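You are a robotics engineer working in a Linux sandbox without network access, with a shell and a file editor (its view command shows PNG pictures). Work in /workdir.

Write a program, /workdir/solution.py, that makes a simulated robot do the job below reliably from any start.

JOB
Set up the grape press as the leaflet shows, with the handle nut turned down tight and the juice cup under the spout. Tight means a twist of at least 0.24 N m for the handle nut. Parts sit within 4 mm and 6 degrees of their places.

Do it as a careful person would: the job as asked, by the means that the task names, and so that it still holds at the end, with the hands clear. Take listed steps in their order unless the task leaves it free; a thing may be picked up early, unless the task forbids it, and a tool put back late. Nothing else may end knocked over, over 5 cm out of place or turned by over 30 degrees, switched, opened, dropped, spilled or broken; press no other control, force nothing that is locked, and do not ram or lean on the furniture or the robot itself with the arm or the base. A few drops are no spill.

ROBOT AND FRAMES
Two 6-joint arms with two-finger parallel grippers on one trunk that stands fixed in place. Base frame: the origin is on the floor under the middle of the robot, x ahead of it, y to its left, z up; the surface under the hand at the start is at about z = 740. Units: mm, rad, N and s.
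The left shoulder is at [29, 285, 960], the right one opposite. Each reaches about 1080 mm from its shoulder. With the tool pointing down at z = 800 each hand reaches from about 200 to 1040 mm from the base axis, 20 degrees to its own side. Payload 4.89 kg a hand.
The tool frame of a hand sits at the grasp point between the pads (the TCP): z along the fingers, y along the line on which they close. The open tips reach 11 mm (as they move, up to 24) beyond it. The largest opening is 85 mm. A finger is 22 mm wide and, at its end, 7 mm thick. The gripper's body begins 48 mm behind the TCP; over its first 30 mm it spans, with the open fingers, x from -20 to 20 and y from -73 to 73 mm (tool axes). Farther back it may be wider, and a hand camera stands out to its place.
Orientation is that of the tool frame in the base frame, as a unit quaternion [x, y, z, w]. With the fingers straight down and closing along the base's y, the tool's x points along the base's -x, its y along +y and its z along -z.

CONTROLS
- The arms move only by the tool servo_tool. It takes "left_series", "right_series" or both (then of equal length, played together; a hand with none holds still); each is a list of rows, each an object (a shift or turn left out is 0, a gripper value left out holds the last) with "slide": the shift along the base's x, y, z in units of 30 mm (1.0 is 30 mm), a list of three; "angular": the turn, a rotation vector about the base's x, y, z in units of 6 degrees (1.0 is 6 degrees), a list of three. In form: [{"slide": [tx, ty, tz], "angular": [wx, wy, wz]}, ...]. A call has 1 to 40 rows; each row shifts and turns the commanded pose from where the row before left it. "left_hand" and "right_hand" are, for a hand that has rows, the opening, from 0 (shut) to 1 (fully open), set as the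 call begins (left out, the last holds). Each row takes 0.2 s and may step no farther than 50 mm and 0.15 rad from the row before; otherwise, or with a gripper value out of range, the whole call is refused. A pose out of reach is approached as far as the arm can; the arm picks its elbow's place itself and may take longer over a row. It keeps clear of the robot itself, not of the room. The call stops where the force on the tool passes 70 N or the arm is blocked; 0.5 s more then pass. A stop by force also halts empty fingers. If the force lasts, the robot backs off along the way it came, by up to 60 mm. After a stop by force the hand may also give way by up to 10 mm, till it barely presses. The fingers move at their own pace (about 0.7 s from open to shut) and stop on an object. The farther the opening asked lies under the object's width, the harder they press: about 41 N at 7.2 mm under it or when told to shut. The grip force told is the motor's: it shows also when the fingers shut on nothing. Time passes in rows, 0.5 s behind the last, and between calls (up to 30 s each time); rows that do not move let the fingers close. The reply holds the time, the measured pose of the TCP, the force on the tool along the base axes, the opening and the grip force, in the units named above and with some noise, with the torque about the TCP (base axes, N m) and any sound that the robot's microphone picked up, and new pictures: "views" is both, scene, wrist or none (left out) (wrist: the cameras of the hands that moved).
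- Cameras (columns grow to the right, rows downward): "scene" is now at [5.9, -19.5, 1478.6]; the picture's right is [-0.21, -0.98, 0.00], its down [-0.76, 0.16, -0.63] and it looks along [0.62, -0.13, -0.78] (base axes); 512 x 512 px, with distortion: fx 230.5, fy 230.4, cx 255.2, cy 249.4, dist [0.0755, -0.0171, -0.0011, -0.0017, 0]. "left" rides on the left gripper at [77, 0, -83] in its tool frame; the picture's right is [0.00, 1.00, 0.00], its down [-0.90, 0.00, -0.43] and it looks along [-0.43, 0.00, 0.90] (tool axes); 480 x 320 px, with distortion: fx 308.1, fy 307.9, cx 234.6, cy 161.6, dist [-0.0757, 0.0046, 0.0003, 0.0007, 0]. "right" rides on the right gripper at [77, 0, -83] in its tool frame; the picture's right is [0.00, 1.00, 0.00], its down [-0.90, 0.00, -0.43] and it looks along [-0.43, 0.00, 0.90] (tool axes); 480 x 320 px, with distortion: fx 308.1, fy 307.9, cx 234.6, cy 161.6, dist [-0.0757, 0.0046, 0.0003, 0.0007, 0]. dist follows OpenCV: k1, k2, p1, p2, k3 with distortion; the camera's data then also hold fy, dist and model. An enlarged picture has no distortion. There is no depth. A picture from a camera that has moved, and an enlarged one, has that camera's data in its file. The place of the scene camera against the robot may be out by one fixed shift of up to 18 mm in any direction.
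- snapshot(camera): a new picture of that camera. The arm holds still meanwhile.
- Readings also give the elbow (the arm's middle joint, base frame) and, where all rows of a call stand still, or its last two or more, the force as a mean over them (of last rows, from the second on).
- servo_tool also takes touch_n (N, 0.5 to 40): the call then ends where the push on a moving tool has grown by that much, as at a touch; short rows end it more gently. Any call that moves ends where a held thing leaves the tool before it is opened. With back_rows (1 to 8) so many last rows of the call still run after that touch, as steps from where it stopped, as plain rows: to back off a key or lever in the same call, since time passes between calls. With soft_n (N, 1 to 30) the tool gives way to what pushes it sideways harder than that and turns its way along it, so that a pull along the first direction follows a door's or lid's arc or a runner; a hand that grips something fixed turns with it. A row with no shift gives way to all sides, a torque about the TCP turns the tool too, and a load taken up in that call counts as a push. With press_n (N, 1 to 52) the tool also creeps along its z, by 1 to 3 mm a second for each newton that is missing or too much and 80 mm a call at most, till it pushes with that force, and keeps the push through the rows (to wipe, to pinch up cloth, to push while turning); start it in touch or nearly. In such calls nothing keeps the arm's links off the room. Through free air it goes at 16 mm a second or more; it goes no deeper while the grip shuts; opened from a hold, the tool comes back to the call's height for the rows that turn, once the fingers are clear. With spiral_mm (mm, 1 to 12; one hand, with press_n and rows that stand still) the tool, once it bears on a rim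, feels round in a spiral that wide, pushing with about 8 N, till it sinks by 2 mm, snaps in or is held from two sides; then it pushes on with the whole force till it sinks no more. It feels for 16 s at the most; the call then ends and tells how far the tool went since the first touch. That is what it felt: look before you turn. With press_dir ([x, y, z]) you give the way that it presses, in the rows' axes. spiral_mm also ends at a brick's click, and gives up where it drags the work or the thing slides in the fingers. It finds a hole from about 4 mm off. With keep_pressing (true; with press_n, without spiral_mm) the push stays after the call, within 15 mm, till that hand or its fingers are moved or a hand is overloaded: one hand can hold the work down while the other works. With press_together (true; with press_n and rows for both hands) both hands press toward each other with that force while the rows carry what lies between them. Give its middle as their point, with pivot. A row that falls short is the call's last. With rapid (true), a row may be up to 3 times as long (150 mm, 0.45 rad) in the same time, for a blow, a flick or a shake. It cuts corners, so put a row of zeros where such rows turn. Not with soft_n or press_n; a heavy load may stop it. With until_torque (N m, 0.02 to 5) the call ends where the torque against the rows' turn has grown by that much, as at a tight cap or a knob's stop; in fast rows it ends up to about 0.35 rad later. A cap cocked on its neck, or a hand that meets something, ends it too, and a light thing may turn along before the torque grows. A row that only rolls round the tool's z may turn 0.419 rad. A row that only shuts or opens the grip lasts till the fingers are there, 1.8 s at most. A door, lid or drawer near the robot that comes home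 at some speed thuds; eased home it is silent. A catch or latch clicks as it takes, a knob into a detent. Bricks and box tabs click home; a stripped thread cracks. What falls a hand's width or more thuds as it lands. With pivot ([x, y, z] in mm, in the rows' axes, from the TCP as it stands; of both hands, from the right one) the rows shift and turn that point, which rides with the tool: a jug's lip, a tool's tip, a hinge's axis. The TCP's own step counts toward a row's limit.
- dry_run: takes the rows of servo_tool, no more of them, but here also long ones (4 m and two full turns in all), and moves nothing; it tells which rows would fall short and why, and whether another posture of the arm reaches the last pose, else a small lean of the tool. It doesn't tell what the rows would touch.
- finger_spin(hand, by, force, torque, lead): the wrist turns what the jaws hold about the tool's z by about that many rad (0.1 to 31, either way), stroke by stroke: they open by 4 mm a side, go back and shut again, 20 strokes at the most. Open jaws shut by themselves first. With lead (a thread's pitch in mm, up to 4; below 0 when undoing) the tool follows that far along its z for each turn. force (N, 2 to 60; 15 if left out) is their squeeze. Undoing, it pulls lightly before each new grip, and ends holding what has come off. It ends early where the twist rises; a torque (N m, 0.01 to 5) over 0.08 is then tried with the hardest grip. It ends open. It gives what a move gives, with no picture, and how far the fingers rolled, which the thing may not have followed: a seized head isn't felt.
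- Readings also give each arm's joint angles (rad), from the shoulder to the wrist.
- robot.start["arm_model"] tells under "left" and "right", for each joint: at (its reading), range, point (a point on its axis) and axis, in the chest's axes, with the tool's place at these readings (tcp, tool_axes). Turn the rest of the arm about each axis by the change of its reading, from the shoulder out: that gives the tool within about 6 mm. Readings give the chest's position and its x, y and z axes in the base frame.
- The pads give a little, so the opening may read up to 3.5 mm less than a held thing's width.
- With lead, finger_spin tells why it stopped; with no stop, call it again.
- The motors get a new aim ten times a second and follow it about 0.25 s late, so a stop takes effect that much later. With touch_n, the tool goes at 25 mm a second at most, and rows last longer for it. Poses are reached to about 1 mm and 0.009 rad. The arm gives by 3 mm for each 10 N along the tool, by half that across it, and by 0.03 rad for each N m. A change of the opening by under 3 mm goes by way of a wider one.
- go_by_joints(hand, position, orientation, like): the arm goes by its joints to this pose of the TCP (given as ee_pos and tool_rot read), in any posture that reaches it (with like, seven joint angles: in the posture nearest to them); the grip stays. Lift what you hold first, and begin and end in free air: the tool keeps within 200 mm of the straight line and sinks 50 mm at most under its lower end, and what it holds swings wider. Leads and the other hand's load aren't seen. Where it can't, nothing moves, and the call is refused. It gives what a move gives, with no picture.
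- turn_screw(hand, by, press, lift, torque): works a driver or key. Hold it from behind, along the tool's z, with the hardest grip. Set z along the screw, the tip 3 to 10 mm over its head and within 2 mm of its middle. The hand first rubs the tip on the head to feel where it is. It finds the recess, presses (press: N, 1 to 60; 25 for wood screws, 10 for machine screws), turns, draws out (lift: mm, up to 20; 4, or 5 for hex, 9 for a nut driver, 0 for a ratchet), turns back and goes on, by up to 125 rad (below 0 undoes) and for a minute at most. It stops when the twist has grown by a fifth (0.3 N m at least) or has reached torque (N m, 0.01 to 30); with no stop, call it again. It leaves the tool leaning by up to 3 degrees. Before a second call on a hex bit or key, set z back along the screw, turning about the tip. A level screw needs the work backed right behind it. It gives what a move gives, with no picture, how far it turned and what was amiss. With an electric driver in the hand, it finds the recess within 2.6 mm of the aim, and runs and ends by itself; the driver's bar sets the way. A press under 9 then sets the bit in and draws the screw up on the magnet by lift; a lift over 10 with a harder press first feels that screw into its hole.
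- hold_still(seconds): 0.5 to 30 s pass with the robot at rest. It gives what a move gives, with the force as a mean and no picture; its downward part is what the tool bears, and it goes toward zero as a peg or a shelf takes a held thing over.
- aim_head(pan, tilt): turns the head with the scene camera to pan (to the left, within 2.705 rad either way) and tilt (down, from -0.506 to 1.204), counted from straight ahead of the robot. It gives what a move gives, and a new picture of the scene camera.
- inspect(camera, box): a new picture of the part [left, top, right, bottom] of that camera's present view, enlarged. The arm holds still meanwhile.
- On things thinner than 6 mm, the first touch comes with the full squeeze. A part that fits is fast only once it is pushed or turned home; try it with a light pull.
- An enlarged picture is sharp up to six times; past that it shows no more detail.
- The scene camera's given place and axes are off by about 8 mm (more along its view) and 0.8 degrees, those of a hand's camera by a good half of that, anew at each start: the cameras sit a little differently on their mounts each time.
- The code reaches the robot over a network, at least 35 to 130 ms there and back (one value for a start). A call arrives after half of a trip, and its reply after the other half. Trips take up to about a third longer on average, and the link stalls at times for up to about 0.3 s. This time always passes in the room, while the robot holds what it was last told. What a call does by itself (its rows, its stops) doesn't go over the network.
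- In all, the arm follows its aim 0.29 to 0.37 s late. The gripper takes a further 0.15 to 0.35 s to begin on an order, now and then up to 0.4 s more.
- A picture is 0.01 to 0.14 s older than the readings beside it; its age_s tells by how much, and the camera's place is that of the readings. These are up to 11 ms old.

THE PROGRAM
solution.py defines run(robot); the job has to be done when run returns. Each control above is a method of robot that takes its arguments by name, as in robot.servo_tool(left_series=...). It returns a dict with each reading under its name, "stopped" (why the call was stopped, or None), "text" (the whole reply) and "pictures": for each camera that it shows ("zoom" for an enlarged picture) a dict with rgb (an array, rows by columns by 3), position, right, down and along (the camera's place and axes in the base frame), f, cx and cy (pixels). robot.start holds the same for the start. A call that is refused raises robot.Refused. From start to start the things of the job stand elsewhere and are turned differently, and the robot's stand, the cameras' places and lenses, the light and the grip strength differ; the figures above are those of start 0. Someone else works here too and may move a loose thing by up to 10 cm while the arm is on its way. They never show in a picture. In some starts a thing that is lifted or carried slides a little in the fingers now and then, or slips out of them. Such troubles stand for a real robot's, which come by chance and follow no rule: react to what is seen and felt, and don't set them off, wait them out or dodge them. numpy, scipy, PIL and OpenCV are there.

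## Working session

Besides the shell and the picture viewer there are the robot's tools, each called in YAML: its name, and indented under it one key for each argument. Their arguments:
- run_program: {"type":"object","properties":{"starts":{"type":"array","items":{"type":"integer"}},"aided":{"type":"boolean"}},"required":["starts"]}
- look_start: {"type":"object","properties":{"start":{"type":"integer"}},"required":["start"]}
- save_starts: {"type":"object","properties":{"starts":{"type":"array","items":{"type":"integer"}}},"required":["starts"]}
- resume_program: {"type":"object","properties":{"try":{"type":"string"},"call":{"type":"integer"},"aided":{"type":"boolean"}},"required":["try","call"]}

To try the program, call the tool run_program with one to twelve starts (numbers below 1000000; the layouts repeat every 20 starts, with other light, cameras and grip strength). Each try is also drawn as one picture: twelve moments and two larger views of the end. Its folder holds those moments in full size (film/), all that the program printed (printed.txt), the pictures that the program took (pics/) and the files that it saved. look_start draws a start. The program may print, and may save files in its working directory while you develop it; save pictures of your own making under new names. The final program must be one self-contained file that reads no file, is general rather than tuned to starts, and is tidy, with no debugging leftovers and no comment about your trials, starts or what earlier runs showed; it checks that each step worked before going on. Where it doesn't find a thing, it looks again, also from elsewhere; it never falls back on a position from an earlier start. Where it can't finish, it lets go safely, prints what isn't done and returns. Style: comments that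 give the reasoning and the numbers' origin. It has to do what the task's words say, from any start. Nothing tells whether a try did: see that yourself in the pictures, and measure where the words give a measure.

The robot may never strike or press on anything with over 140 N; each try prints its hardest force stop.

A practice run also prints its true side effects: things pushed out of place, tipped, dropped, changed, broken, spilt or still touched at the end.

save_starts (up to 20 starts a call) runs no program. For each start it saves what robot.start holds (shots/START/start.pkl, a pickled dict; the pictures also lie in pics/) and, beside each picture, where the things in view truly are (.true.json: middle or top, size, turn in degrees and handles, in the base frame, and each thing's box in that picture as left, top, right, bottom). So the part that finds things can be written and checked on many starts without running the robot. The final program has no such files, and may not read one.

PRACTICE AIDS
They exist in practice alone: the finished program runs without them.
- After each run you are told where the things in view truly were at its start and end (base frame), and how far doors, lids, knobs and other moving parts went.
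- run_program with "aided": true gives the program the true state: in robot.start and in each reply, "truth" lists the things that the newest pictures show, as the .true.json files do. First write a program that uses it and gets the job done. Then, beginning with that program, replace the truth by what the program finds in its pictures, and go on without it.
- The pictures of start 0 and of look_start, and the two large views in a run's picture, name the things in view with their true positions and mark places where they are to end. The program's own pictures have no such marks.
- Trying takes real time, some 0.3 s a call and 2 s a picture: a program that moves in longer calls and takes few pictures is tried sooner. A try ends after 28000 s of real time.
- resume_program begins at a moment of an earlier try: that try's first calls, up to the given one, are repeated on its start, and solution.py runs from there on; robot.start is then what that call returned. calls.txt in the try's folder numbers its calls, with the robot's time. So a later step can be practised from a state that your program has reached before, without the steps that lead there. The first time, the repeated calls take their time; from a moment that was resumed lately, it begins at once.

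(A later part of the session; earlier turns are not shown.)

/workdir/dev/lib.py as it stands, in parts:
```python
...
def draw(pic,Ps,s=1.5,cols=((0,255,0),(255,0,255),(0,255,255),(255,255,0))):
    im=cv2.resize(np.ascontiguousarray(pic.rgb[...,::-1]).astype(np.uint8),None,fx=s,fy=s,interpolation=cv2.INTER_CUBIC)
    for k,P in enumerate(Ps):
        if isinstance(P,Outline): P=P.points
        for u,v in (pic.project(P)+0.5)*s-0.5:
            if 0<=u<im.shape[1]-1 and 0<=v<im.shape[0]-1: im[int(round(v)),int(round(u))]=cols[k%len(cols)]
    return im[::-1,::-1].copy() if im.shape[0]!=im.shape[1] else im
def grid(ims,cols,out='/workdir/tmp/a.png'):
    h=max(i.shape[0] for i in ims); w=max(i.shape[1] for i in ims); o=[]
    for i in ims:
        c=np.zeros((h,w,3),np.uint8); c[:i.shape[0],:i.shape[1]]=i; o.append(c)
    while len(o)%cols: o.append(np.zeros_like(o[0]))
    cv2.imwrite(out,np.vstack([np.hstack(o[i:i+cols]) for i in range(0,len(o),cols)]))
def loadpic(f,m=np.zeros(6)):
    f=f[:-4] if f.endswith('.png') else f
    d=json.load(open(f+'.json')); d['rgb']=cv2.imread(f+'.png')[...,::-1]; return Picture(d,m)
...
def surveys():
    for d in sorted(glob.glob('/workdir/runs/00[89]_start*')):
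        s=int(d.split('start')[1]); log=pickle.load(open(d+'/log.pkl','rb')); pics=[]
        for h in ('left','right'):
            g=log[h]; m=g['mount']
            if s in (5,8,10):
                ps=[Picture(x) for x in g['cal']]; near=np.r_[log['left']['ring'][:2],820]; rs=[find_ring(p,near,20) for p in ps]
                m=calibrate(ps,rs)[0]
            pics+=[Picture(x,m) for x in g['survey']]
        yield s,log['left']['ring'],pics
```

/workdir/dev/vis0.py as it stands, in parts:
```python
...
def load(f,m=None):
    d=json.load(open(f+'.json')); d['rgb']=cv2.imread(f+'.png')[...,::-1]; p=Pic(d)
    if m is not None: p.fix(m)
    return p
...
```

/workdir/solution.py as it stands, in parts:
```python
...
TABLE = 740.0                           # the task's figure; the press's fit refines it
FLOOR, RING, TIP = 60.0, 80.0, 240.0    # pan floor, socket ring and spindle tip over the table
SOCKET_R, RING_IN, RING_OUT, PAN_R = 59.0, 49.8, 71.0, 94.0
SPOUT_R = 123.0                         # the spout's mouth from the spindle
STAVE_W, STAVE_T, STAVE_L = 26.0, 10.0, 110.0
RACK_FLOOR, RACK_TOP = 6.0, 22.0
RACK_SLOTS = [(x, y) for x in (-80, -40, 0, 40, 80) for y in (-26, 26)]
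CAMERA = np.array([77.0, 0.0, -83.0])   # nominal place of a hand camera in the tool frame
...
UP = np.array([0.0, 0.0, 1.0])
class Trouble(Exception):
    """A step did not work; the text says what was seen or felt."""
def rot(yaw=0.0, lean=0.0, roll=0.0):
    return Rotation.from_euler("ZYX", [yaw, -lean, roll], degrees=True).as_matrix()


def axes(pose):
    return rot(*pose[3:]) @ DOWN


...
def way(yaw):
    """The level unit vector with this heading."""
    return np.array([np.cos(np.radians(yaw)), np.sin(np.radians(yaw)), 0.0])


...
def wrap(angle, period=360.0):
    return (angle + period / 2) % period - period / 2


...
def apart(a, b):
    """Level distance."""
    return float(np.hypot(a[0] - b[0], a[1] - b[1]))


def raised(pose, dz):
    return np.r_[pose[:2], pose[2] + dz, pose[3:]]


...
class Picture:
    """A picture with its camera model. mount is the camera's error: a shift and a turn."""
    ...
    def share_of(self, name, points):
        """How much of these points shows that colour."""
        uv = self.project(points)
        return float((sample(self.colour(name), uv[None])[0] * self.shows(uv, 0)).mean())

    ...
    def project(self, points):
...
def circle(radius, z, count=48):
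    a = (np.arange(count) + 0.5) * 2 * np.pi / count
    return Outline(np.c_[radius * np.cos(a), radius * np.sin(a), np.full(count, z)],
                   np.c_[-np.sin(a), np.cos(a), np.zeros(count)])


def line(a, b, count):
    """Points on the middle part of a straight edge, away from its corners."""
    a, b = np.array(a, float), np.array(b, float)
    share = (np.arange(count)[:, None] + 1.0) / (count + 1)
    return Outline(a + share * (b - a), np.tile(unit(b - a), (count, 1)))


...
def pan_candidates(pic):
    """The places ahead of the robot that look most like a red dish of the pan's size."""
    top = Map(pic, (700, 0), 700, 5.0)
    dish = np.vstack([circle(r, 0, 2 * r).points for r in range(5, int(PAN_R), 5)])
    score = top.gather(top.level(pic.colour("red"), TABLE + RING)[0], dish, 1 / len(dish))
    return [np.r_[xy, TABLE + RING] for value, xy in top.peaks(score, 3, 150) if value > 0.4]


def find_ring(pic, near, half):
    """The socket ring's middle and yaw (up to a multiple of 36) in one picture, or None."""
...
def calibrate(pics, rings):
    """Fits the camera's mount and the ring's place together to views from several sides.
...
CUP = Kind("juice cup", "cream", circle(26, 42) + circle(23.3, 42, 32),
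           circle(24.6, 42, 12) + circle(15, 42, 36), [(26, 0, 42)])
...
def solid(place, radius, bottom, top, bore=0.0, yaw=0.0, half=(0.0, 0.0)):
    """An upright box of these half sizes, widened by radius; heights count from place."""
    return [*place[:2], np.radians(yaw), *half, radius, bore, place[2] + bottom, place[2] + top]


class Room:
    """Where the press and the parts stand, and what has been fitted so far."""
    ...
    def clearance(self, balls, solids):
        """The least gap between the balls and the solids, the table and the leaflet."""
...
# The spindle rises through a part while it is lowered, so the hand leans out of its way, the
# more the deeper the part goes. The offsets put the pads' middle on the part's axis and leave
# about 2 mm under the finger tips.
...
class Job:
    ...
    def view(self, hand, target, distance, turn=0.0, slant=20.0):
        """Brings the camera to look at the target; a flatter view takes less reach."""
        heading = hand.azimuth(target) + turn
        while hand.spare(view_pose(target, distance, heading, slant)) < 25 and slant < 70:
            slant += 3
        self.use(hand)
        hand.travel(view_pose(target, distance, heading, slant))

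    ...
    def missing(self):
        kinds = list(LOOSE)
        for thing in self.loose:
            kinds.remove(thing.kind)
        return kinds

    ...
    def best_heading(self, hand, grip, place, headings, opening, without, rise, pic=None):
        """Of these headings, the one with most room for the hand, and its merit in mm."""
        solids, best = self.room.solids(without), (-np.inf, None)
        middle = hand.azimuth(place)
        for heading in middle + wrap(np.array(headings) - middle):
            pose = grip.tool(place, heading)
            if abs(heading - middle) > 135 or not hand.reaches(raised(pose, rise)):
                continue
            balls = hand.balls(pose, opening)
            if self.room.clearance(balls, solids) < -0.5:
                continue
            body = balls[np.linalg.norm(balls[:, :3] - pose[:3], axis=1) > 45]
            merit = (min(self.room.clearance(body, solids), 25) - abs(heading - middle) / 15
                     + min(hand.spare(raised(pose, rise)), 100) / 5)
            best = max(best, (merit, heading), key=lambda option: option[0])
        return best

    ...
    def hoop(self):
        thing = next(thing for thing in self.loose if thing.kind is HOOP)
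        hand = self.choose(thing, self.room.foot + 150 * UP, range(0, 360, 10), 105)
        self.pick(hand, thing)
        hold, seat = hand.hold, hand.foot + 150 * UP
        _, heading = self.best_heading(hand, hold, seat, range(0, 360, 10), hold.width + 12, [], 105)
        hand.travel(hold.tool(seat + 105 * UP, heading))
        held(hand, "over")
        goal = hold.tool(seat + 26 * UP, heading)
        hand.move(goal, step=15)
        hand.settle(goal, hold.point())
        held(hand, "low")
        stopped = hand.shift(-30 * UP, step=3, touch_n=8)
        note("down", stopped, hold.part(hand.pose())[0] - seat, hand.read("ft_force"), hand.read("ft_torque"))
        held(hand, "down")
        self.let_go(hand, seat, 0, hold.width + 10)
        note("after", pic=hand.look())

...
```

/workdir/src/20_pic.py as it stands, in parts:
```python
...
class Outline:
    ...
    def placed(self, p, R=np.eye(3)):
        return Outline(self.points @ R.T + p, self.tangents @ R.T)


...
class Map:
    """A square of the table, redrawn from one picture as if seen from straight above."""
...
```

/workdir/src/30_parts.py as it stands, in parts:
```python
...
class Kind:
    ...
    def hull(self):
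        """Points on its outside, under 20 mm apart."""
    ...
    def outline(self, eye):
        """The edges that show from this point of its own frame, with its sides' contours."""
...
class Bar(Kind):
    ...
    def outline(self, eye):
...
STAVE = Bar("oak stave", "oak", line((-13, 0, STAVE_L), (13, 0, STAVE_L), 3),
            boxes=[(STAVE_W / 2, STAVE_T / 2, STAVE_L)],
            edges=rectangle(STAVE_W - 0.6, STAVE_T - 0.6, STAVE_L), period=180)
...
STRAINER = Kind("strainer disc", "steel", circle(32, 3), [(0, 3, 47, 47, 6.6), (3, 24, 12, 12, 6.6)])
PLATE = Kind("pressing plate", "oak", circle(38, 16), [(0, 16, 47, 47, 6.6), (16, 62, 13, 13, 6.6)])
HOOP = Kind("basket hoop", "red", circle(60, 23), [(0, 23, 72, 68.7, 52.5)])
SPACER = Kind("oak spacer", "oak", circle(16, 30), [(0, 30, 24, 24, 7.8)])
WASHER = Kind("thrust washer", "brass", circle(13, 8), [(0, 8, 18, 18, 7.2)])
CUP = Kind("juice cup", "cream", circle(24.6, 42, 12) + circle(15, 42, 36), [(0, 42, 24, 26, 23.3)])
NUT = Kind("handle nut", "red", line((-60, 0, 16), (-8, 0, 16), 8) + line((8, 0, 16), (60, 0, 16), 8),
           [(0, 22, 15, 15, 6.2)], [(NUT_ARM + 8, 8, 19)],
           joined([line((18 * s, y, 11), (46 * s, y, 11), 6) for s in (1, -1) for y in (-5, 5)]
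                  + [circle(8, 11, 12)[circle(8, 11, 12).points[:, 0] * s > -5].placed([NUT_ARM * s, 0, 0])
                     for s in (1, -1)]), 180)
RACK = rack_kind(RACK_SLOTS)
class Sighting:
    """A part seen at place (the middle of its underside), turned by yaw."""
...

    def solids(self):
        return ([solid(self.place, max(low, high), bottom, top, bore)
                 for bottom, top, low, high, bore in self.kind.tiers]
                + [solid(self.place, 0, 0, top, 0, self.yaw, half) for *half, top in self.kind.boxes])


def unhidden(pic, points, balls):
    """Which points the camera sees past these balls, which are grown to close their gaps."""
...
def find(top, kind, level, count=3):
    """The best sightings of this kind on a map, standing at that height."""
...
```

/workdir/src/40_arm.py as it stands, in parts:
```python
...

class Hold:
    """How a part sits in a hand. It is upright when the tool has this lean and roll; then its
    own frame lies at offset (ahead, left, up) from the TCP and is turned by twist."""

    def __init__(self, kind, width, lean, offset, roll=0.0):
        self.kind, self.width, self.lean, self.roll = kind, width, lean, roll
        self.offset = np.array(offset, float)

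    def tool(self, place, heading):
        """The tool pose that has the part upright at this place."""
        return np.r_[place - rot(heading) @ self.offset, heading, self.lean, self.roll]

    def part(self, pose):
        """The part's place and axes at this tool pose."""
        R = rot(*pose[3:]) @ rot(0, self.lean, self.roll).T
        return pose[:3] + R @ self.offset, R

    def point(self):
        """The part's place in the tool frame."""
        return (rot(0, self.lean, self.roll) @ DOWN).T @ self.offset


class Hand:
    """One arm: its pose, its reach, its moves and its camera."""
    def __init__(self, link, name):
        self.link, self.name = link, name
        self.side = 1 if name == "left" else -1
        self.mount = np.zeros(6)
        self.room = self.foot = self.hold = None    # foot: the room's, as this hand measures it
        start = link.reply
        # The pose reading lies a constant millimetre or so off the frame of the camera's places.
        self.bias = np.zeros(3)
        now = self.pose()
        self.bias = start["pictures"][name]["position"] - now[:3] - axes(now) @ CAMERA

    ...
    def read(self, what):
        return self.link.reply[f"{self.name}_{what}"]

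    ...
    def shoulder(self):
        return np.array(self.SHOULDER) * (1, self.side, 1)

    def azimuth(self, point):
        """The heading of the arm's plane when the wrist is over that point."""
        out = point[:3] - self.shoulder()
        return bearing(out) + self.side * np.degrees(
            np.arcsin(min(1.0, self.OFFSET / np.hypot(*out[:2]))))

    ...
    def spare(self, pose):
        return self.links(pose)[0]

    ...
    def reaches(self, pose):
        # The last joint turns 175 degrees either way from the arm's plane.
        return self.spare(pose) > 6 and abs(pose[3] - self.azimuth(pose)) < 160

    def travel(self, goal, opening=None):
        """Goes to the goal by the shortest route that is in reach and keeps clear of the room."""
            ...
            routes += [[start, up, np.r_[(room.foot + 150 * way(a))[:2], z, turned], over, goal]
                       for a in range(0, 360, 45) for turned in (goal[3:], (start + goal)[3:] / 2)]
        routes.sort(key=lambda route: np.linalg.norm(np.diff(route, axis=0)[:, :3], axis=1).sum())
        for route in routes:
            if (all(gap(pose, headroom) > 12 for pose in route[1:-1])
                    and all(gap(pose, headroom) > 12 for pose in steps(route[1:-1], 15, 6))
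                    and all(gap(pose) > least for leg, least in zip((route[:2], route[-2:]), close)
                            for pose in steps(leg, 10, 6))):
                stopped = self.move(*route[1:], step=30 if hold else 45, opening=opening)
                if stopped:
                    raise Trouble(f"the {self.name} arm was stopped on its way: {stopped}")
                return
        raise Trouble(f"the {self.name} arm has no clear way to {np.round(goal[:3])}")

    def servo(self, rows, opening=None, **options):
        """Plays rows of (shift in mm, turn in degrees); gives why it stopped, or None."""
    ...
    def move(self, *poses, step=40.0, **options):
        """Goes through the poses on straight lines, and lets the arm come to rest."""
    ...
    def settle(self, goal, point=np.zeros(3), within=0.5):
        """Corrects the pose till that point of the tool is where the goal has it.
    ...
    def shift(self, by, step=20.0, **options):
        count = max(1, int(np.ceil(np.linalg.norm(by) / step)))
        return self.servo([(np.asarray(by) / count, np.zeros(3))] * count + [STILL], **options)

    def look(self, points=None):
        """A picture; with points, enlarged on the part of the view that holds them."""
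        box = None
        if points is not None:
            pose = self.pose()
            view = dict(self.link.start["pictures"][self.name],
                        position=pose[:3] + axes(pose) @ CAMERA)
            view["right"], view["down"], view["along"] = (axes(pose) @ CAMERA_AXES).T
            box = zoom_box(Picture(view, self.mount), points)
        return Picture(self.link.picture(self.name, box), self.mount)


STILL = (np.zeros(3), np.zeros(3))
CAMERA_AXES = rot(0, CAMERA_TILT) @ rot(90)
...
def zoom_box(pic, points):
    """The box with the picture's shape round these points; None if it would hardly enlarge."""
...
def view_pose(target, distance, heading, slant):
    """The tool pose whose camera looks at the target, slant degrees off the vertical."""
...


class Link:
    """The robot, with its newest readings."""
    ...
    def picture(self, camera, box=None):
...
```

```bash
cat /tmp/bash_jobs.1000/c9909c6c6b6f/stdout /tmp/bash_jobs.1000/c9909c6c6b6f/stderr; nproc; uptime
```

```text
5 disc: 0.88x2(1.4) 0.50x1! 0.47x2! 0.36x1! hoop: 0.97x3(1.5) 0.52x1! 0.43x2! 0.32x1! spacer: 0.92x3(1.5) 0.89x2(1.2) 0.37x1! 0.36x1! washer: 0.94x3(1.6) 0.52x1! 0.35x1! 0.35x1! cup: 0.82x3? 0.46x1? 0.42x1? 0.42x1? nut: 0.89x2? 0.45x1? 0.44x1? 0.44x1? rack: 0.81x2(1.4) 0.58x2! 0.57x1! 0.43x1! plate: 0.92x3(1.3) 0.32x1! 0.29x1! 0.29x1! 68s
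8 disc: 0.89x2(1.8) 0.44x2! 0.36x1! 0.33x1! spacer: 0.91x3(1.5) 0.88x2(0.8) 0.42x1! 0.41x1! washer: 0.92x4(1.0) 0.49x1! 0.35x1! 0.35x1! cup: 0.79x3? 0.47x1? 0.41x2? 0.37x1? nut: 0.88x2? 0.44x1? 0.43x1? 0.42x1? rack: 0.76x2(1.5) 0.52x1! 0.51x2! 0.40x1! hoop: 0.95x2(2.0) 0.49x2! 0.42x1! 0.34x1! plate: 0.91x3(0.8) 0.33x1! 0.30x1! 0.29x1! 67s
1 disc: 0.85x3(1.4) 0.47x2! 0.35x1! 0.33x1! spacer: 0.91x3(0.9) 0.85x4(1.0) 0.43x1! 0.39x1! washer: 0.94x3(0.8) 0.50x1! 0.35x1! 0.34x1! cup: 0.75x2? 0.42x1? 0.42x1? 0.42x1? nut: 0.88x2? 0.45x2? 0.45x1? 0.44x1? rack: 0.76x2(0.9) 0.54x1! 0.52x2! 0.44x1! hoop: 0.92x2(1.4) 0.50x2! 0.42x1! 0.36x1! plate: 0.91x3(1.5) 0.30x1! 0.29x1! 0.28x1! 78s
10 disc: 0.86x3(1.0) 0.45x2! 0.35x1! 0.32x2! plate: 0.89x3(1.0) 0.31x1! 0.30x1! 0.28x1! spacer: 0.89x2(1.7) 0.89x5(0.6) 0.35x1! 0.34x1! washer: 0.89x2(0.2) 0.48x1! 0.43x1! 0.36x1! cup: 0.60x3? 0.46x1? 0.44x1? 0.40x1? nut: 0.89x3? 0.44x1? 0.42x1? 0.42x1? rack: 0.80x2(0.8) 0.64x2! 0.55x1! 0.53x1! hoop: 0.88x2(1.7) 0.51x1! 0.41x1! 0.34x1! 78s
15 disc: 0.85x3(1.7) 0.41x1! 0.38x1! 0.37x1! spacer: 0.91x3(0.6) 0.90x3(1.2) 0.42x1! 0.37x1! washer: 0.94x4(0.8) 0.50x1! 0.33x1! 0.32x1! cup: 0.63x3? 0.45x1? 0.41x1? 0.40x1? nut: 0.87x2? 0.49x1? 0.46x1? 0.46x1? rack: 0.75x2(0.9) 0.51x1! 0.51x2! 0.46x1! hoop: 0.91x2(1.8) 0.53x1! 0.43x1! 0.35x1! plate: 0.89x3(0.4) 0.29x1! 0.28x1! 0.25x1! 71s
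16 disc: 0.90x2(0.8) 0.44x2! 0.40x1! 0.35x1! plate: 0.93x3(0.8) 0.31x1! 0.31x1! 0.31x1! hoop: 0.94x3(1.7) 0.52x2! 0.45x3! 0.32x1! spacer: 0.93x2(1.2) 0.90x3(0.7) 0.43x1! 0.39x1! washer: 0.95x5(1.1) 0.56x1! 0.38x1! 0.36x1! cup: 0.77x3? 0.49x1? 0.41x1? 0.39x1? nut: 0.92x2? 0.47x1? 0.44x1? 0.43x1? rack: 0.82x2(1.0) 0.58x1! 0.55x2! 0.40x1! 75s
17 disc: 0.86x2(1.4) 0.42x2! 0.35x1! 0.34x1! spacer: 0.90x4(0.7) 0.89x4(1.7) 0.35x1! 0.33x1! washer: 0.92x3(0.6) 0.59x1! 0.40x1! 0.35x1! cup: 0.65x3? 0.47x1? 0.46x1? 0.43x1? nut: 0.91x3? 0.46x1? 0.41x1? 0.41x1? rack: 0.84x2(1.3) 0.58x2! 0.58x1! 0.38x1! plate: 0.88x3(1.2) 0.32x1! 0.31x1! 0.28x1! hoop: 0.93x2(1.3) 0.51x1! 0.42x1! 0.35x1! 74s
2 disc: 0.82x2(1.5) 0.48x3! 0.36x1! 0.31x1! plate: 0.92x3(1.1) 0.31x1! 0.31x1! 0.27x1! spacer: 0.89x2(1.2) 0.88x3(1.6) 0.36x1! 0.35x1! washer: 0.91x2(0.5) 0.53x1! 0.39x1! 0.37x1! cup: 0.71x3? 0.41x1? 0.37x1? 0.37x1? nut: 0.90x3? 0.45x1? 0.43x1? 0.41x1? rack: 0.83x2(1.2) 0.58x2! 0.58x1! 0.52x1! hoop: 0.88x2(1.0) 0.44x1! 0.41x1! 0.39x1! 79s
3 disc: 0.85x2(1.1) 0.46x2! 0.35x1! 0.33x1! spacer: 0.92x3(1.5) 0.88x2(1.7) 0.44x1! 0.40x1! washer: 0.96x3(0.8) 0.54x1! 0.44x1! 0.41x1! cup: 0.78x3? 0.45x1? 0.42x1? 0.40x1? nut: 0.88x2? 0.44x1? 0.44x1? 0.44x2? rack: 0.78x2(0.9) 0.54x1! 0.53x2! 0.39x1! hoop: 0.93x2(0.3) 0.52x1! 0.43x1! 0.35x1! plate: 0.90x3(1.3) 0.31x1! 0.31x1! 0.28x1! 74s
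7 disc: 0.88x2(1.4) 0.51x2! 0.40x1! 0.35x1! spacer: 0.89x5(1.7) 0.89x3(0.7) 0.38x1! 0.33x1! washer: 0.94x3(1.3) 0.50x1! 0.36x1! 0.36x1! cup: 0.80x3? 0.46x1? 0.42x1? 0.39x1? nut: 0.88x2? 0.47x1? 0.45x2? 0.45x1? rack: 0.80x2(2.1) 0.59x2! 0.54x1! 0.49x1! hoop: 0.96x2(1.2) 0.52x1! 0.44x1! 0.38x1! plate: 0.89x3(1.7) 0.33x1! 0.29x1! 0.29x1! 72s
000_left.json
000_left.png
000_right.json
000_right.png
000_scene.json
000_scene.png
004_scene.json
004_scene.png
006_zoom.json
006_zoom.png
009_zoom.json
009_zoom.png
011_zoom.json
011_zoom.png
014_zoom.json
014_zoom.png
016_zoom.json
016_zoom.png
020_zoom.json
020_zoom.png
023_zoom.json
023_zoom.png
025_zoom.json
025_zoom.png
028_zoom.json
028_zoom.png
030_zoom.json
030_zoom.png
033_right.json
033_right.png
035_right.json
035_right.png
038_right.json
038_right.png
042_left.json
042_left.png
045_left.json
045_left.png
049_right.json
049_right.png
053_left.json
053_left.png
FAILED Trouble('not found: juice cup')

real	0m7.196s
user	0m6.886s
sys	0m0.933s

real	12m18.706s
user	11m54.742s
sys	0m7.212s
2
 19:37:23 up  2:11,  0 users,  load average: 0.85, 0.93, 0.79
```

```bash
cd /workdir && cat > tmp/c1.py <<'E'
exec(open('/workdir/dev/lib.py').read())
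import time
fs=sorted(glob.glob('runs/016_start4/pics/0[345]*_[lr]*.png'))[1:]
ims=[]
for f in fs:
    p=loadpic(f); c=p.p+p.R[:,2]*(740-p.p[2])/p.R[2,2]; t0=time.time(); top=Map(p,c,330,1.5)
    F=find(top,CUP,740.)
    print(f,[(s.place[:2].round(),round(s.quality,2)) for s in F],time.time()-t0)
    ims.append(draw(p,[CUP.outline(p.p-s.place).placed(s.place) for s in F],1.0))
grid(ims,3)
E
python tmp/c1.py
```

```text
runs/016_start4/pics/035_right.png [(array([508., -29.]), np.float64(0.55)), (array([ 485., -113.]), np.float64(0.34)), (array([ 670., -252.]), np.float64(0.33))] 0.21737074851989746
runs/016_start4/pics/038_right.png [(array([ 687., -258.]), np.float64(0.39)), (array([521., -49.]), np.float64(0.34)), (array([ 719., -267.]), np.float64(0.31))] 0.22106647491455078
runs/016_start4/pics/042_left.png [(array([513., -28.]), np.float64(0.66)), (array([485., 203.]), np.float64(0.43)), (array([ 684., -228.]), np.float64(0.32))] 0.2144911289215088
runs/016_start4/pics/045_left.png [(array([515., -30.]), np.float64(0.53)), (array([520.,  -4.]), np.float64(0.46)), (array([789., 198.]), np.float64(0.35))] 0.2249619960784912
runs/016_start4/pics/049_right.png [(array([510., -28.]), np.float64(0.46)), (array([502., -60.]), np.float64(0.35)), (array([ 671., -268.]), np.float64(0.34))] 0.20060133934020996
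runs/016_start4/pics/053_left.png [(array([514., -31.]), np.float64(0.58)), (array([508.,  -1.]), np.float64(0.46)), (array([632., 447.]), np.float64(0.27))] 0.2187480926513672
```

View /workdir/tmp/a.png

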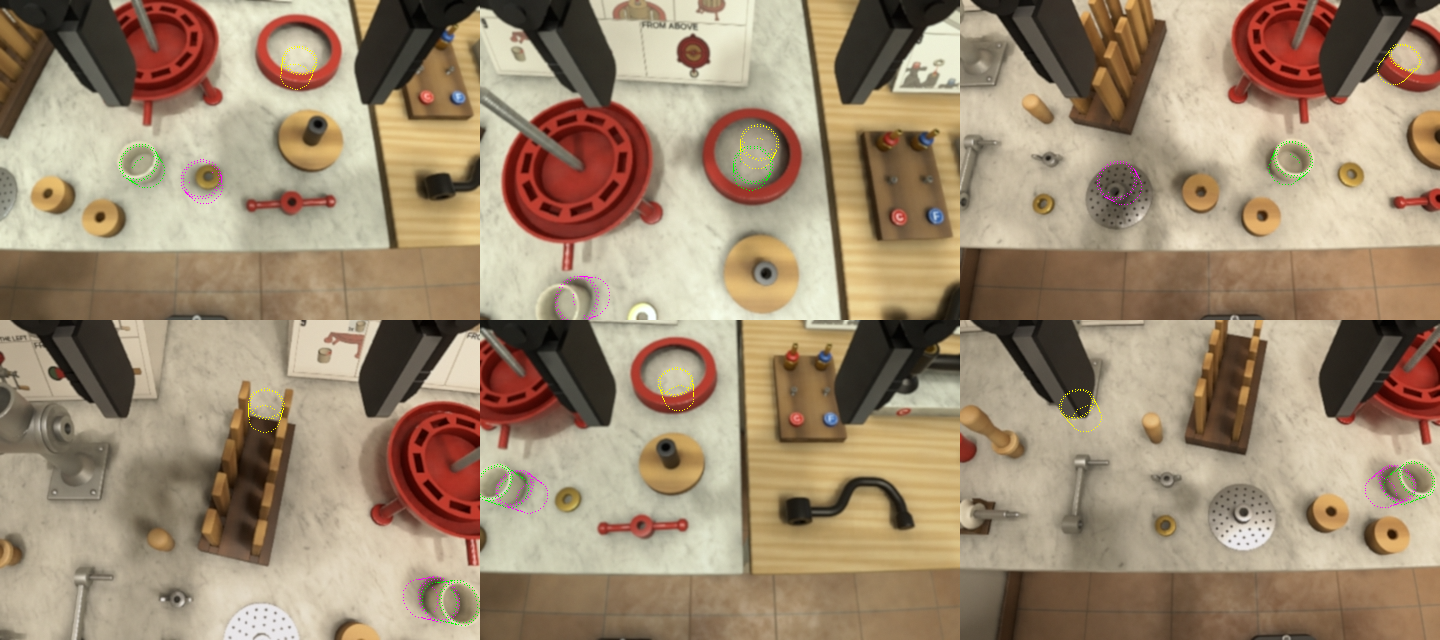

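```bash
cd /workdir && cp -r src tmp/src_v1 && python - <<'E'
import re
p='src/40_arm.py'; s=open(p).read()
s=s.replace('''class Hold:
    """How a part sits in a hand. It is upright when the tool has this lean and roll; then its
    own frame lies at offset (ahead, left, up) from the TCP and is turned by twist."""

    def __init__(self, kind, width, lean, offset, roll=0.0):
        self.kind, self.width, self.lean, self.roll = kind, width, lean, roll
        self.offset = np.array(offset, float)
''','''class Hold:
    """How a part sits in a hand. It is upright when the tool has this lean and roll; then its
    own frame lies at offset (ahead, left, up) from the TCP."""

    def __init__(self, kind, width, lean, offset, roll=0.0):
        self.kind, self.width, self.lean, self.roll = kind, width, lean, roll
        self.offset = np.array(offset, float)

    def seen_at(self, pose, place, R):
        """The hold in which the part has this place and these axes at this tool pose."""
        to_hand = rot(*pose[3:]).T
        x, y, z = to_hand @ R[:, 2]
        lean, roll = np.degrees([np.arcsin(x), np.arctan2(y, z)])
        offset = rot(0, lean, roll) @ to_hand @ (place - pose[:3])
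        return Hold(self.kind, self.width, lean, offset, roll)
''')
s=s.replace('''        box = None
        if points is not None:
            pose = self.pose()
            view = dict(self.link.start["pictures"][self.name],
                        position=pose[:3] + axes(pose) @ CAMERA)
            view["right"], view["down"], view["along"] = (axes(pose) @ CAMERA_AXES).T
            box = zoom_box(Picture(view, self.mount), points)
        return Picture(self.link.picture(self.name, box), self.mount)
''','''        pose, box = self.pose(), None
        if points is not None:
            view = dict(self.link.start["pictures"][self.name],
                        position=pose[:3] + axes(pose) @ CAMERA)
            view["right"], view["down"], view["along"] = (axes(pose) @ CAMERA_AXES).T
            box = zoom_box(Picture(view, self.mount), points)
        pic = Picture(self.link.picture(self.name, box), self.mount)
        pic.balls = self.balls(pose, self.read("width"))
        return pic

    def grip(self, opening):
        """Sets the opening; the fingers take up to 1.4 s to start and to get there."""
        self.servo([STILL] * 4, opening=opening)
        return self.read("width")
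''')
open(p,'w').write(s)

p='src/30_parts.py'; s=open(p).read()
s=s.replace('[(0, 42, 24, 26, 23.3)]','[(0, 42, 23, 26, 23.3)]')
s=s.replace('''    def solids(self):
        return ([solid(self.place''','''    def hull(self, margin=0.0):
        """Points round it, that much farther out."""
        points = self.kind.hull()
        points[:, :2] *= 1 + margin / self.kind.radius
        return points @ rot(self.yaw).T + self.place

    def solids(self):
        return ([solid(self.place''')
open(p,'w').write(s)
E
cat > src/60_job.py <<'E'


# ---------------------------------------------------------------- the job

# The spindle rises through a part while it is lowered, so the hand leans out of its way, the
# more the deeper the part goes. The offsets put the pads' middle on the part's axis (on the
# hoop's rim) and leave about 2 mm under the finger tips.
GRIPS = {STRAINER: Hold(STRAINER, 24, 43, (9, 0, -30)), PLATE: Hold(PLATE, 26, 41, (9, 0, -54)),
         SPACER: Hold(SPACER, 48, 32, (8, 0, -28)), WASHER: Hold(WASHER, 36, 0, (0, 0, -24)),
         NUT: Hold(NUT, 30, 0, (0, 0, -27)), STAVE: Hold(STAVE, 10, 36, (7, 0, -112)),
         HOOP: Hold(HOOP, 18, 36, (7, 61, -32)), CUP: Hold(CUP, 52, 36, (8, 0, -36))}
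LOOSE = [STRAINER, PLATE, HOOP, SPACER, SPACER, WASHER, NUT, CUP, RACK]
ANY_HEADING = np.arange(0, 360, 10)
# Sightings with most edges and the right colour reach 0.7; a look-alike shares only some.
SURE, POSSIBLE, SEEN = 0.7, 0.4, 0.25
TRIES = 6
NUT_SEAT, NUT_RUN = 214.0, 12.0     # the washer's top, and the length of thread over it
TIGHT = 0.42                        # N m: the task's 0.24 with room for the reading's noise


class Seat:
    """Where a part belongs: at offset from the press's foot, turned by yaw.

    It is brought in rise mm higher, and meets what guides it mouth mm over the seat."""

    def __init__(self, kind, offset, mouth, rise, yaw=0.0, headings=ANY_HEADING):
        self.kind, self.offset, self.mouth, self.rise = kind, offset, mouth, rise
        self.yaw, self.headings = yaw, np.array(headings)


def on_spindle(kind, level):
    return Seat(kind, level * UP, TIP - level, TIP + 16 - level)


def socket(angle):
    return Seat(STAVE, SOCKET_R * way(angle) + FLOOR * UP, RING - FLOOR, RING - FLOOR + 15,
                angle + 90, (angle + 90, angle - 90))


class Job:
    def __init__(self, robot):
        self.link = Link(robot)
        self.hands = [Hand(self.link, "left"), Hand(self.link, "right")]
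        self.busy = self.room = None
        self.loose = []         # the parts that wait to be fitted
        self.origin = None      # the part that was last reached for, as it stood
        self.shunned = []       # (part, heading) where the hand met something unknown

    # -------------------------------------------------------- finding

    def park(self, hand):
        """Takes the hand to its own side, over the table's front edge and out of the view."""
        goal = np.array([420, hand.side * 520, TABLE + 360, 0, 0, 0.0])
        if hand.room:
            hand.travel(goal)
        else:
            hand.move(raised(hand.pose(), max(0, TABLE + 340 - hand.pose()[2])), goal)

    def use(self, hand):
        """Only one hand is at the press at a time."""
        if self.busy not in (None, hand):
            self.park(self.busy)
        self.busy = hand

    def view(self, hand, target, distance, turn=0.0, slant=20.0):
        """Brings the camera to look at the target; a flatter view takes less reach."""
        heading = hand.azimuth(target) + turn
        while hand.spare(view_pose(target, distance, heading, slant)) < 25 and slant < 70:
            slant += 3
        self.use(hand)
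        hand.travel(view_pose(target, distance, heading, slant), 85)

    def measure_press(self, hand, near):
        """Views the socket ring from five sides, which also calibrates the hand's camera."""
        pics, rings, half = [], [], 60
        for turn, slant, distance in ((0, 25, 370), (65, 45, 330), (0, 58, 330), (-65, 45, 330),
                                      (-20, 25, 370)):
            self.view(hand, near, distance, turn, slant)
            pic = hand.look(circle(RING_OUT + half / 2 + 5, 0).points + near)
            ring = find_ring(pic, near, half)
            if ring is not None:
                pics.append(pic)
                rings.append(ring)
                near, half = np.r_[ring[:2], TABLE + RING], 15
        if len(rings) < 3:
            raise Trouble(f"the socket ring showed in only {len(rings)} of 5 views")
        hand.mount, ring, miss = calibrate(pics, rings)
        if miss > 1.0:
            raise Trouble(f"the views of the socket ring differ by {miss:.1f} pixels")
        hand.foot = np.r_[ring[:2], ring[2] - RING]
        return ring

    def pans(self):
        """Places where the head camera sees a pan; the head turns when those are used up."""
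        yield from pan_candidates(Picture(self.link.picture("scene")))
        for pan in (0.0, -0.5, 0.5):
            for hand in self.hands:
                self.park(hand)
            reply = self.link.call("aim_head", pan=pan, tilt=0.75)
            yield from pan_candidates(Picture(reply["pictures"]["scene"]))

    def find_press(self):
        for hand in self.hands:
            self.park(hand)
        for near in self.pans():
            self.room = self.hands[0].room = self.hands[1].room = Room(near)
            try:
                left = self.measure_press(self.hands[0], near)
                self.room.foot = self.hands[0].foot
                right = self.measure_press(self.hands[1], left[:3])
                break
            except Trouble as trouble:
                print(f"Press: {trouble}; looking again.")
        else:
            raise Trouble("the press was not found")
        self.room.foot = np.mean([hand.foot for hand in self.hands], 0)
        # The sockets give the yaw up to a tenth of a turn; the spout and three feet settle it.
        yaw = left[3] + wrap(right[3] - left[3], 36) / 2
        self.view(self.busy, self.room.foot, 450)
        pic = self.busy.look()
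        marks = np.vstack([line((100, 0, 62), (SPOUT_R, 0, 60), 6).points]
                          + [[105 * way(a) + 4 * UP] * 2 for a in (60, 180, 300)])
        self.room.spout = max(yaw + np.arange(0, 360, 36),
                              key=lambda a: pic.share_of("red", marks @ rot(a).T + self.room.foot))

    def add(self, thing):
        self.loose.append(thing)
        self.room.things.append(thing)

    def drop(self, thing):
        self.loose.remove(thing)
        self.room.things.remove(thing)

    def scan(self, hand, target, kinds, turn=0.0):
        """Looks down on the target for these kinds, and gives those that are still missing."""
        self.view(hand, target, 450, turn)
        top, kinds = Map(hand.look(), target, 330, 1.5), list(kinds)
        for kind in dict.fromkeys(kinds):
            for seen in find(top, kind, hand.foot[2]):
                known = any(apart(seen.place, thing.place) < 15 for thing in self.room.things)
                if kind not in kinds or known or seen.quality < POSSIBLE:
                    continue
                if seen.quality < SURE:
                    # A pale or small part has faint edges; an enlarged picture decides.
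                    close = Map(hand.look(seen.hull(15)), seen.place, kind.radius + 25,
                                max(0.5, kind.radius / 80))
                    seen = (find(close, kind, hand.foot[2], 1) or [seen])[0]
                if seen.quality >= SURE:
                    kinds.remove(kind)
                    self.add(seen)
        return kinds

    def survey(self, kinds, near=None):
        """Looks near that place and then over all the table, till these kinds are found."""
        # A view covers some 600 by 350 mm beside the fingers; these overlap round the press.
        targets = [self.room.foot + (dx, dy, 0) for dx, dy in (
            (-150, -130), (30, -180), (-150, 130), (10, 270), (-150, -300), (-150, 300))]
        if near is not None:
            targets.insert(0, np.r_[near[:2], self.room.foot[2]])
        for turn in (0, 45, -45):
            for target in targets:
                hand = self.hands[int(target[1] < self.room.foot[1])]
                try:
                    kinds = self.scan(hand, target, kinds, turn - hand.azimuth(target))
                except Trouble as trouble:
                    print(f"Survey: {trouble}; looking from elsewhere.")
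                if not kinds:
                    return
        raise Trouble("not found: " + ", ".join(kind.name for kind in kinds))

    def find_staves(self):
        """Looks straight at the rack: seen in part, it can be mistaken by one row of slots."""
        rack = next(thing for thing in self.loose if thing.kind is RACK)
        hand = max(self.hands, key=lambda hand: -apart(hand.shoulder(), rack.place))
        self.view(hand, rack.place + 60 * UP, 430)
        again = find(Map(hand.look(), rack.place, 190, 1.5), RACK, hand.foot[2])
        if again and again[0].quality >= SURE:
            rack.place, rack.yaw = again[0].place, again[0].yaw
        for x, y in RACK_SLOTS:
            self.add(Sighting(STAVE, rack.place + rot(rack.yaw) @ (x, y, RACK_FLOOR), rack.yaw))
        return hand

    # -------------------------------------------------------- picking

    def best_heading(self, hand, grip, place, headings, opening, rise, without=()):
        """Of these headings, the one with most room for the hand, and its merit in mm."""
        solids, best = self.room.solids(without), (-np.inf, None)
        middle = hand.azimuth(place)
        for heading in middle + wrap(np.array(headings) - middle):
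            pose = grip.tool(place, heading)
            if abs(heading - middle) > 135 or not hand.reaches(raised(pose, rise)):
                continue
            balls = hand.balls(pose, opening)
            if self.room.clearance(balls, solids) < -0.5:
                continue
            body = balls[np.linalg.norm(balls[:, :3] - pose[:3], axis=1) > 45]
            merit = (min(self.room.clearance(body, solids), 25) - abs(heading - middle) / 15
                     + min(hand.spare(raised(pose, rise)), 100) / 5)
            best = max(best, (merit, heading), key=lambda option: option[0])
        return best

    def pick_plan(self, hand, thing):
        """The merit, heading and opening for picking this part; a wide opening forgives more."""
        grip = GRIPS[thing.kind]
        headings = [heading for heading in thing.yaw + np.arange(0, 360, thing.kind.period or 10)
                    if thing.kind.period or not any(part is thing and abs(wrap(heading - bad)) < 35
                                                    for part, bad in self.shunned)]
        for opening in grip.width + np.array([14] if thing.kind is STAVE else [26, 12]):
            merit, heading = self.best_heading(hand, grip, thing.place, headings, opening, 75, [thing])
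            if heading is not None:
                break
        return merit, heading, opening

    def put_plan(self, hand, grip, seat):
        """The merit and heading for putting a part in its seat."""
        # A stave has to come in over those that stand already.
        rise = STAVE_L + 20 if seat.kind is STAVE else seat.rise
        return self.best_heading(hand, grip, hand.foot + seat.offset, seat.headings,
                                 grip.width + 12, rise)

    def fetch(self, seat):
        """Picks a part for this seat with the hand that does both ends of the trip best."""
        if not any(thing.kind is seat.kind for thing in self.loose):
            self.survey([seat.kind], self.origin.place)
        things = [thing for thing in self.loose if thing.kind is seat.kind]
        # The nearest stands in front of the others, so nothing hides it from the camera.
        for thing in sorted(things, key=lambda thing: thing.place[0]):
            merits = [min(self.pick_plan(hand, thing)[0], self.put_plan(hand, GRIPS[seat.kind], seat)[0])
                      + 5 * (hand is self.busy) for hand in self.hands]
            if max(merits) > -np.inf:
                return self.pick(self.hands[np.argmax(merits)], thing)
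        raise Trouble("no hand has room to take it there")

    def pick(self, hand, thing):
        kind, grip = thing.kind, GRIPS[thing.kind]
        _, heading, opening = self.pick_plan(hand, thing)
        self.origin = thing
        self.use(hand)
        # A leaning hand stands back, so that the fingers hide none of the part.
        back = (kind.radius + 5) * way(heading) * (grip.lean > 0)
        hand.travel(grip.tool(thing.place + 70 * UP - back, heading), opening)
        pic = hand.look(thing.hull(5))
        seen = refine(pic, kind, np.r_[thing.place[:2], thing.place[2]], thing.yaw, 4.0)
        seen = refine(pic, kind, seen.place, seen.yaw, 2.0)
        if seen.quality < SEEN:
            self.drop(thing)
            raise Trouble("it is not where it was seen")
        thing.place, thing.yaw = seen.place, seen.yaw
        if kind.period:
            heading += wrap(seen.yaw - heading, kind.period)
        goal = grip.tool(seen.place, heading)
        if hand.move(raised(goal, 55), step=20) or hand.move(goal, step=5, touch_n=6):
            self.shunned.append((thing, heading))
            raise Trouble(f"the hand met something {hand.pose()[2] - goal[2]:.0f} mm over it")
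        hand.settle(goal, grip.point())
        width = hand.grip(0)
        self.drop(thing)
        # The pads give by up to 3.5 mm.
        if not -4 < width - grip.width < 2:
            hand.grip(opening)
            raise Trouble(f"the fingers shut to {width:.0f} mm, not to {grip.width} mm")
        hand.hold = grip.seen_at(hand.pose(), seen.place, np.eye(3))
        hand.hold.offset[1], hand.hold.roll = grip.offset[1], 0.0       # the pads centre it
        hand.must(hand.shift(30 * UP, step=10))

    # -------------------------------------------------------- fitting

    def check_hold(self, hand):
        """Measures the part in the fingers: it may have slid or turned about the pads."""
        hold, pose = hand.hold, hand.pose()
        if hand.read("width") < hold.width - 4:
            raise Trouble("it has left the fingers")
        place, R = hold.part(pose)
        # The hoop is pinched on its sloping rim, so it can tip sideways too.
        leeway = (3, 1, 4, 4 if hold.kind is HOOP else 1, 3, 1 * bool(hold.kind.period))
        seen, turned, share = locate(hand.look(), hold.kind, place, R, leeway, 8, pose[:3])
        tilt = np.degrees(np.arccos(min(1.0, R[:, 2] @ turned[:, 2])))
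        # Changes under 2 mm and 2 degrees are no more than the fit's own error.
        if share > 0.45 and (np.linalg.norm(seen - place) > 2 or tilt > 2):
            hand.hold = hold.seen_at(pose, seen, turned)

    def lower(self, hand, seat, heading):
        """Brings the held part down into the seat by feel. Gives its height over the seat."""
        hold, place = hand.hold, hand.foot + seat.offset

        def height():
            return hold.part(hand.pose())[0][2] - place[2]

        goal = hold.tool(place + (seat.mouth + 4) * UP, heading)
        hand.must(hand.move(goal, step=5, touch_n=6))
        hand.settle(goal, hold.point())
        # Half way in, or 10 mm, the part is caught and cannot get out sideways any more.
        caught = max(seat.mouth - 10, 2)
        for width in (4, 6):
            hand.touch(height() - caught + 2, 2.5, 6)
            if height() < caught:
                break
            hand.servo([STILL] * 3, press_n=10, spiral_mm=width, press_dir=[0, 0, -1])
        if height() > caught:
            raise Trouble(f"it bears on something {height():.0f} mm over its seat")
        for _ in range(3):
            hand.touch(height() + 6, 4, 12)
            if height() < 3:
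                break
        return height()

    def put(self, hand, seat):
        _, heading = self.put_plan(hand, hand.hold, seat)
        if heading is None:
            raise Trouble("the hand has no room at its seat")
        if seat.kind is NUT:
            heading = hand.azimuth(hand.foot) + 110
        hand.travel(hand.hold.tool(hand.foot + seat.offset + seat.rise * UP, heading))
        self.check_hold(hand)
        height = self.lower(hand, seat, heading)
        if height > 8:
            raise Trouble(f"it sticks {height:.0f} mm over its seat")
        hand.grip(hand.hold.width + 12)
        hand.hold = None
        hand.shift(32 * UP, step=10)

    def put_cup(self, hand, seat):
        """The spout hangs over the seat, so the cup slides in from the front."""
        hold, place = hand.hold, hand.foot + seat.offset
        _, heading = self.put_plan(hand, hold, seat)
        out = way(self.room.spout)
        hand.travel(hold.tool(place + 45 * out + 5 * UP, heading))
        if hand.move(hold.tool(place + 3 * UP, heading), step=5, touch_n=5):
            hand.shift(30 * out)
            raise Trouble("it met something on its way under the spout")
        hand.settle(hold.tool(place + 3 * UP, heading), hold.point())
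        hand.touch(9, 2, 5)
        hand.grip(hold.width + 18)
        hand.hold = None
        hand.shift(35 * out, step=10)
        hand.shift(40 * UP)

    def sight(self, hand, seat):
        """Looks for the part in its seat, from where the hand is and then from above."""
        place = hand.foot + seat.offset
        expected = Sighting(seat.kind, place, seat.yaw)
        for turn in (None, 0, 50):
            if turn is not None:
                self.view(hand, place + seat.kind.height * UP, 300, turn, 35)
            seen = refine(hand.look(expected.hull(5)), seat.kind, place, seat.yaw, 4.0)
            if seen.quality > SEEN:
                return seen
        return None

    def install(self, seat):
        """Fits one part, and starts over where a check fails."""
        for _ in range(TRIES):
            try:
                if not self.busy.hold:
                    self.fetch(seat)
                hand = self.busy
                (self.put_cup if seat.kind is CUP else self.put)(hand, seat)
                placed = Sighting(seat.kind, self.room.foot + seat.offset, seat.yaw)
                self.room.things.append(placed)
                if self.sight(hand, seat):
                    return placed
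                self.room.things.remove(placed)
                raise Trouble("it does not show in its seat")
            except Trouble as trouble:
                print(f"{seat.kind.name}: {trouble}")
                self.recover()
        raise Trouble(f"{TRIES} tries failed")

    def recover(self):
        hand = self.busy
        if hand.hold and hand.grip(0) < 3:
            hand.hold = None
        hand.shift(30 * UP, step=5, touch_n=15)

    # -------------------------------------------------------- the steps

    def stave_seats(self):
        """The sockets, those first that the hand by the rack finds hardest or cannot reach."""
        hand = self.find_staves()
        seats = [socket(self.room.spout + a) for a in range(18, 360, 36)]
        return sorted(seats, key=lambda seat: self.put_plan(hand, GRIPS[STAVE], seat)[0])

    def tighten(self, nut):
        hand, grip = self.busy, GRIPS[NUT]
        for _ in range(30):
            start = hand.azimuth(hand.foot) + 110
            start += wrap(nut.yaw - start, 180)
            goal = grip.tool(np.r_[hand.foot[:2], nut.place[2]], start)
            now = hand.pose()
            turn = start - now[3]
            count = int(abs(turn) / 20) + 1
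            hand.servo([(np.zeros(3), turn / count * UP)] * count + [STILL])
            hand.must(hand.move(goal, step=10))
            hand.settle(goal)
            width = hand.grip(0)
            stopped = hand.servo([(np.zeros(3), -15 * UP)] * 12 + [STILL], press_n=4, until_torque=0.15)
            note("turn", stopped, width, hand.pose() - np.r_[hand.foot, 0, 0, 0] + [0, 0, -27, 0, 0, 0], hand.read("ft_torque"))
            if stopped:
                for k in range(12):
                    hand.servo([(np.zeros(3), -1.5 * UP)] * 2 + [STILL] * 3)
                    note("slow", hand.pose()[3], hand.read("ft_torque")[2], hand.read("width"))
                    if abs(hand.read("ft_torque")[2]) > TIGHT:
                        hand.grip(44)
                        hand.shift(32 * UP)
                        return
            nut.place[2], nut.yaw = grip.part(hand.pose())[0][2], hand.pose()[3]
            hand.grip(44)
            hand.shift(20 * UP)

    def work(self):
        self.find_press()
        self.survey(LOOSE)
        self.install(on_spindle(STRAINER, FLOOR))
        self.install(on_spindle(PLATE, 84))
        for seat in self.stave_seats():
            self.install(seat)
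        self.install(Seat(HOOP, 150 * UP, 20, TIP + 16 - 150))
        self.install(on_spindle(SPACER, 146))
        self.install(on_spindle(SPACER, 176))
        self.install(on_spindle(WASHER, 206))
        seat = on_spindle(NUT, 224)
        seat.yaw = 0
        nut = self.install(seat)
        nut.yaw = self.busy.pose()[3]
        self.tighten(nut)
        heading = self.room.spout + 180
        self.install(Seat(CUP, 125.5 * way(self.room.spout), 0, 60, 0, [heading]))
        self.park(self.busy)
E
python - <<'E'
p='/workdir/src/40_arm.py'; s=open(p).read()
s=s.replace('''    def look(self, points=None):''','''    def touch(self, depth, step, force):
        """Goes down by that much at most, till the push has grown by that force."""
        stopped = self.shift(-depth * UP, step, touch_n=force)
        if self.hold and self.read("width") < self.hold.width - 4:
            raise Trouble("it has left the fingers")
        return stopped

    def must(self, stopped):
        if stopped:
            raise Trouble(f"the {self.name} arm was stopped: {stopped}")

    def look(self, points=None):''')
s=s.replace('''                stopped = self.move(*route[1:], step=30 if hold else 45, opening=opening)
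                if stopped:
                    raise Trouble(f"the {self.name} arm was stopped on its way: {stopped}")
                return
''','''                return self.must(self.move(*route[1:], step=30 if hold else 45, opening=opening))
''')
open(p,'w').write(s)
E
cat > dev/trace.py <<'E'


import pickle, traceback, time
LOG=[]; OUT=open('trace.txt','w'); JOB=[None]
def fmt(a):
    if isinstance(a,(float,np.floating)): return f'{a:.2f}'
    if isinstance(a,(list,np.ndarray)):
        try: return str(np.round(np.array(a,float),1 if np.abs(np.array(a,float)).max()>1 else 2))
        except Exception: return str(a)
    return str(a)
def note(*a,**k):
    link=JOB[0].link
    t=f"[{link.calls} t{link.reply['clock']:.0f}] "+' '.join(fmt(x) for x in a)
    OUT.write(t+'\n'); OUT.flush()
    if 'pic' in k:
        p=k.pop('pic'); k['balls']=p.balls; k['pic']=dict(rgb=p.rgb.astype(np.uint8),position=p.p,right=p.R[:,0],down=p.R[:,1],along=p.R[:,2],f=p.f[0],fy=p.f[1],cx=p.c[0],cy=p.c[1],dist=p.dist)
    LOG.append((t,k))
def terr(k,place,R):
    T=[t for t in JOB[0].link.truth if t['name']==k.name]
    return min((np.array(t['centre'])-place-R[:,2]*k.height/2 for t in T),key=np.linalg.norm) if T else None
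_locate=locate
def locate(pic,kind,place,R,leeway,reach=3.0,pivot=None):
    o=_locate(pic,kind,place,R,leeway,reach,pivot)
    if sys._getframe(1).f_code.co_name!='refine':
        note(sys._getframe(1).f_code.co_name,kind.name,'shift',R.T@(o[0]-place),'turn',Rotation.from_matrix(R.T@o[1]).as_rotvec(degrees=True),'q',o[2],'truth',terr(kind,*o[:2]),pic=pic,kind=kind.name,place=o[0],R=o[1],place0=place,R0=R,q=o[2],pivot=pivot)
    return o
_refine=refine
def refine(pic,kind,place,yaw,reach=3.0):
    o=_refine(pic,kind,place,yaw,reach); c=sys._getframe(1).f_code.co_name
    if c!='find' and not (c=='pick' and reach>2):
        note(c,kind.name,'shift',o.place-place,'yaw',o.yaw-yaw if kind.period else 0,'q',o.quality,'truth',terr(kind,o.place,np.eye(3)),pic=pic,kind=kind.name,place=o.place,R=rot(o.yaw),q=o.quality)
    return o
_find=find
def find(top,kind,level,count=3):
    o=_find(top,kind,level,count)
    if o and o[0].quality>0.4 or top.cell<1.5: note('find',top.cell,kind.name,' '.join(f'{s.quality:.2f}@{s.place[0]:.0f},{s.place[1]:.0f}' for s in o),**(dict(pic=top.pic,kind=kind.name,place=o[0].place,R=rot(o[0].yaw)) if o and top.cell<1.5 else {}))
    return o
import sys
_call=Link.call
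Link.calls=0; Link.truth=[]
def call(self,control,**a):
    r=_call(self,control,**a); self.calls+=1
    if r.get('truth'): self.truth=r['truth']['things'] if isinstance(r['truth'],dict) else r['truth']
    if 'heard' in r.get('text',''): note('SOUND',[l for l in r['text'].splitlines() if 'heard' in l])
    if r.get('stopped') or 'spiral_mm' in a:
        h=JOB[0].busy; s=str(r.get('stopped'))
        note('TOUCH' if 'changed by as much' in s else 'STOP '+s[:150],{k:v for k,v in a.items() if 'series' not in k and k!='press_dir'},h and h.hold and h.hold.part(h.pose())[0]-h.foot,h and h.read('ft_force'),h and h.read('width'))
    return r
Link.call=call
_print=print
def print(*a): note('PRINT',*a); _print(*[str(x)[:130] for x in a],f'[{JOB[0].link.calls}]')
def run(robot):
    np.set_printoptions(precision=2,suppress=True,linewidth=200)
    job=Job(robot); JOB[0]=job
    try: job.work(); print('done',job.link.reply['clock'],round(time.process_time()))
    except Exception as e: note(traceback.format_exc()); print('FAILED',repr(e)[:300])
    pickle.dump(LOG,open('log.pkl','wb'))
E
cat > dev/show.py <<'E'
exec(open('/workdir/dev/lib.py').read())
import re
# show.py run pattern [max] [cols] [scale]
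ims=[]; KINDS={k.name:k for k in [*GRIPS,RACK]}
sc=float(sys.argv[5]) if len(sys.argv)>5 else 1
for d in sorted(glob.glob(f'/workdir/runs/{sys.argv[1]}')):
  for t,k in pickle.load(open(d+'/log.pkl','rb')):
    if 'pic' in k and re.search(sys.argv[2],t):
        p=Picture(k['pic'])
        im=cv2.resize(np.ascontiguousarray(p.rgb[...,::-1]).astype(np.uint8),None,fx=sc,fy=sc,interpolation=cv2.INTER_AREA if sc<1 else cv2.INTER_CUBIC)
        if 'kind' in k and k['kind'] in KINDS:
            o=KINDS[k['kind']].outline(k['R'].T@(p.p-k['place'])).placed(k['place'],k['R']).points
            if k.get('balls') is not None: o=o[unhidden(p,o,k['balls'])]
            for u,v in (p.project(o)+0.5)*sc-0.5:
                if -5<u<2000 and -5<v<2000: cv2.circle(im,(int(round(u)),int(round(v))),1 if sc>=0.8 else 0,(0,255,0),-1)
        if im.shape[0]!=im.shape[1]: im=im[::-1,::-1].copy()
        cv2.putText(im,d.split('start')[1]+t[:34]+(f" q{k['q']:.2f}" if 'q' in k else ''),(2,12),0,0.42,(255,0,255)); ims.append(im)
grid(ims[:int(sys.argv[3]) if len(sys.argv)>3 else 9],int(sys.argv[4]) if len(sys.argv)>4 else 3)
print(len(ims))
E
cat src/*.py dev/trace.py > solution.py && python -c "import solution" && echo ok
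```

```text
ok
```

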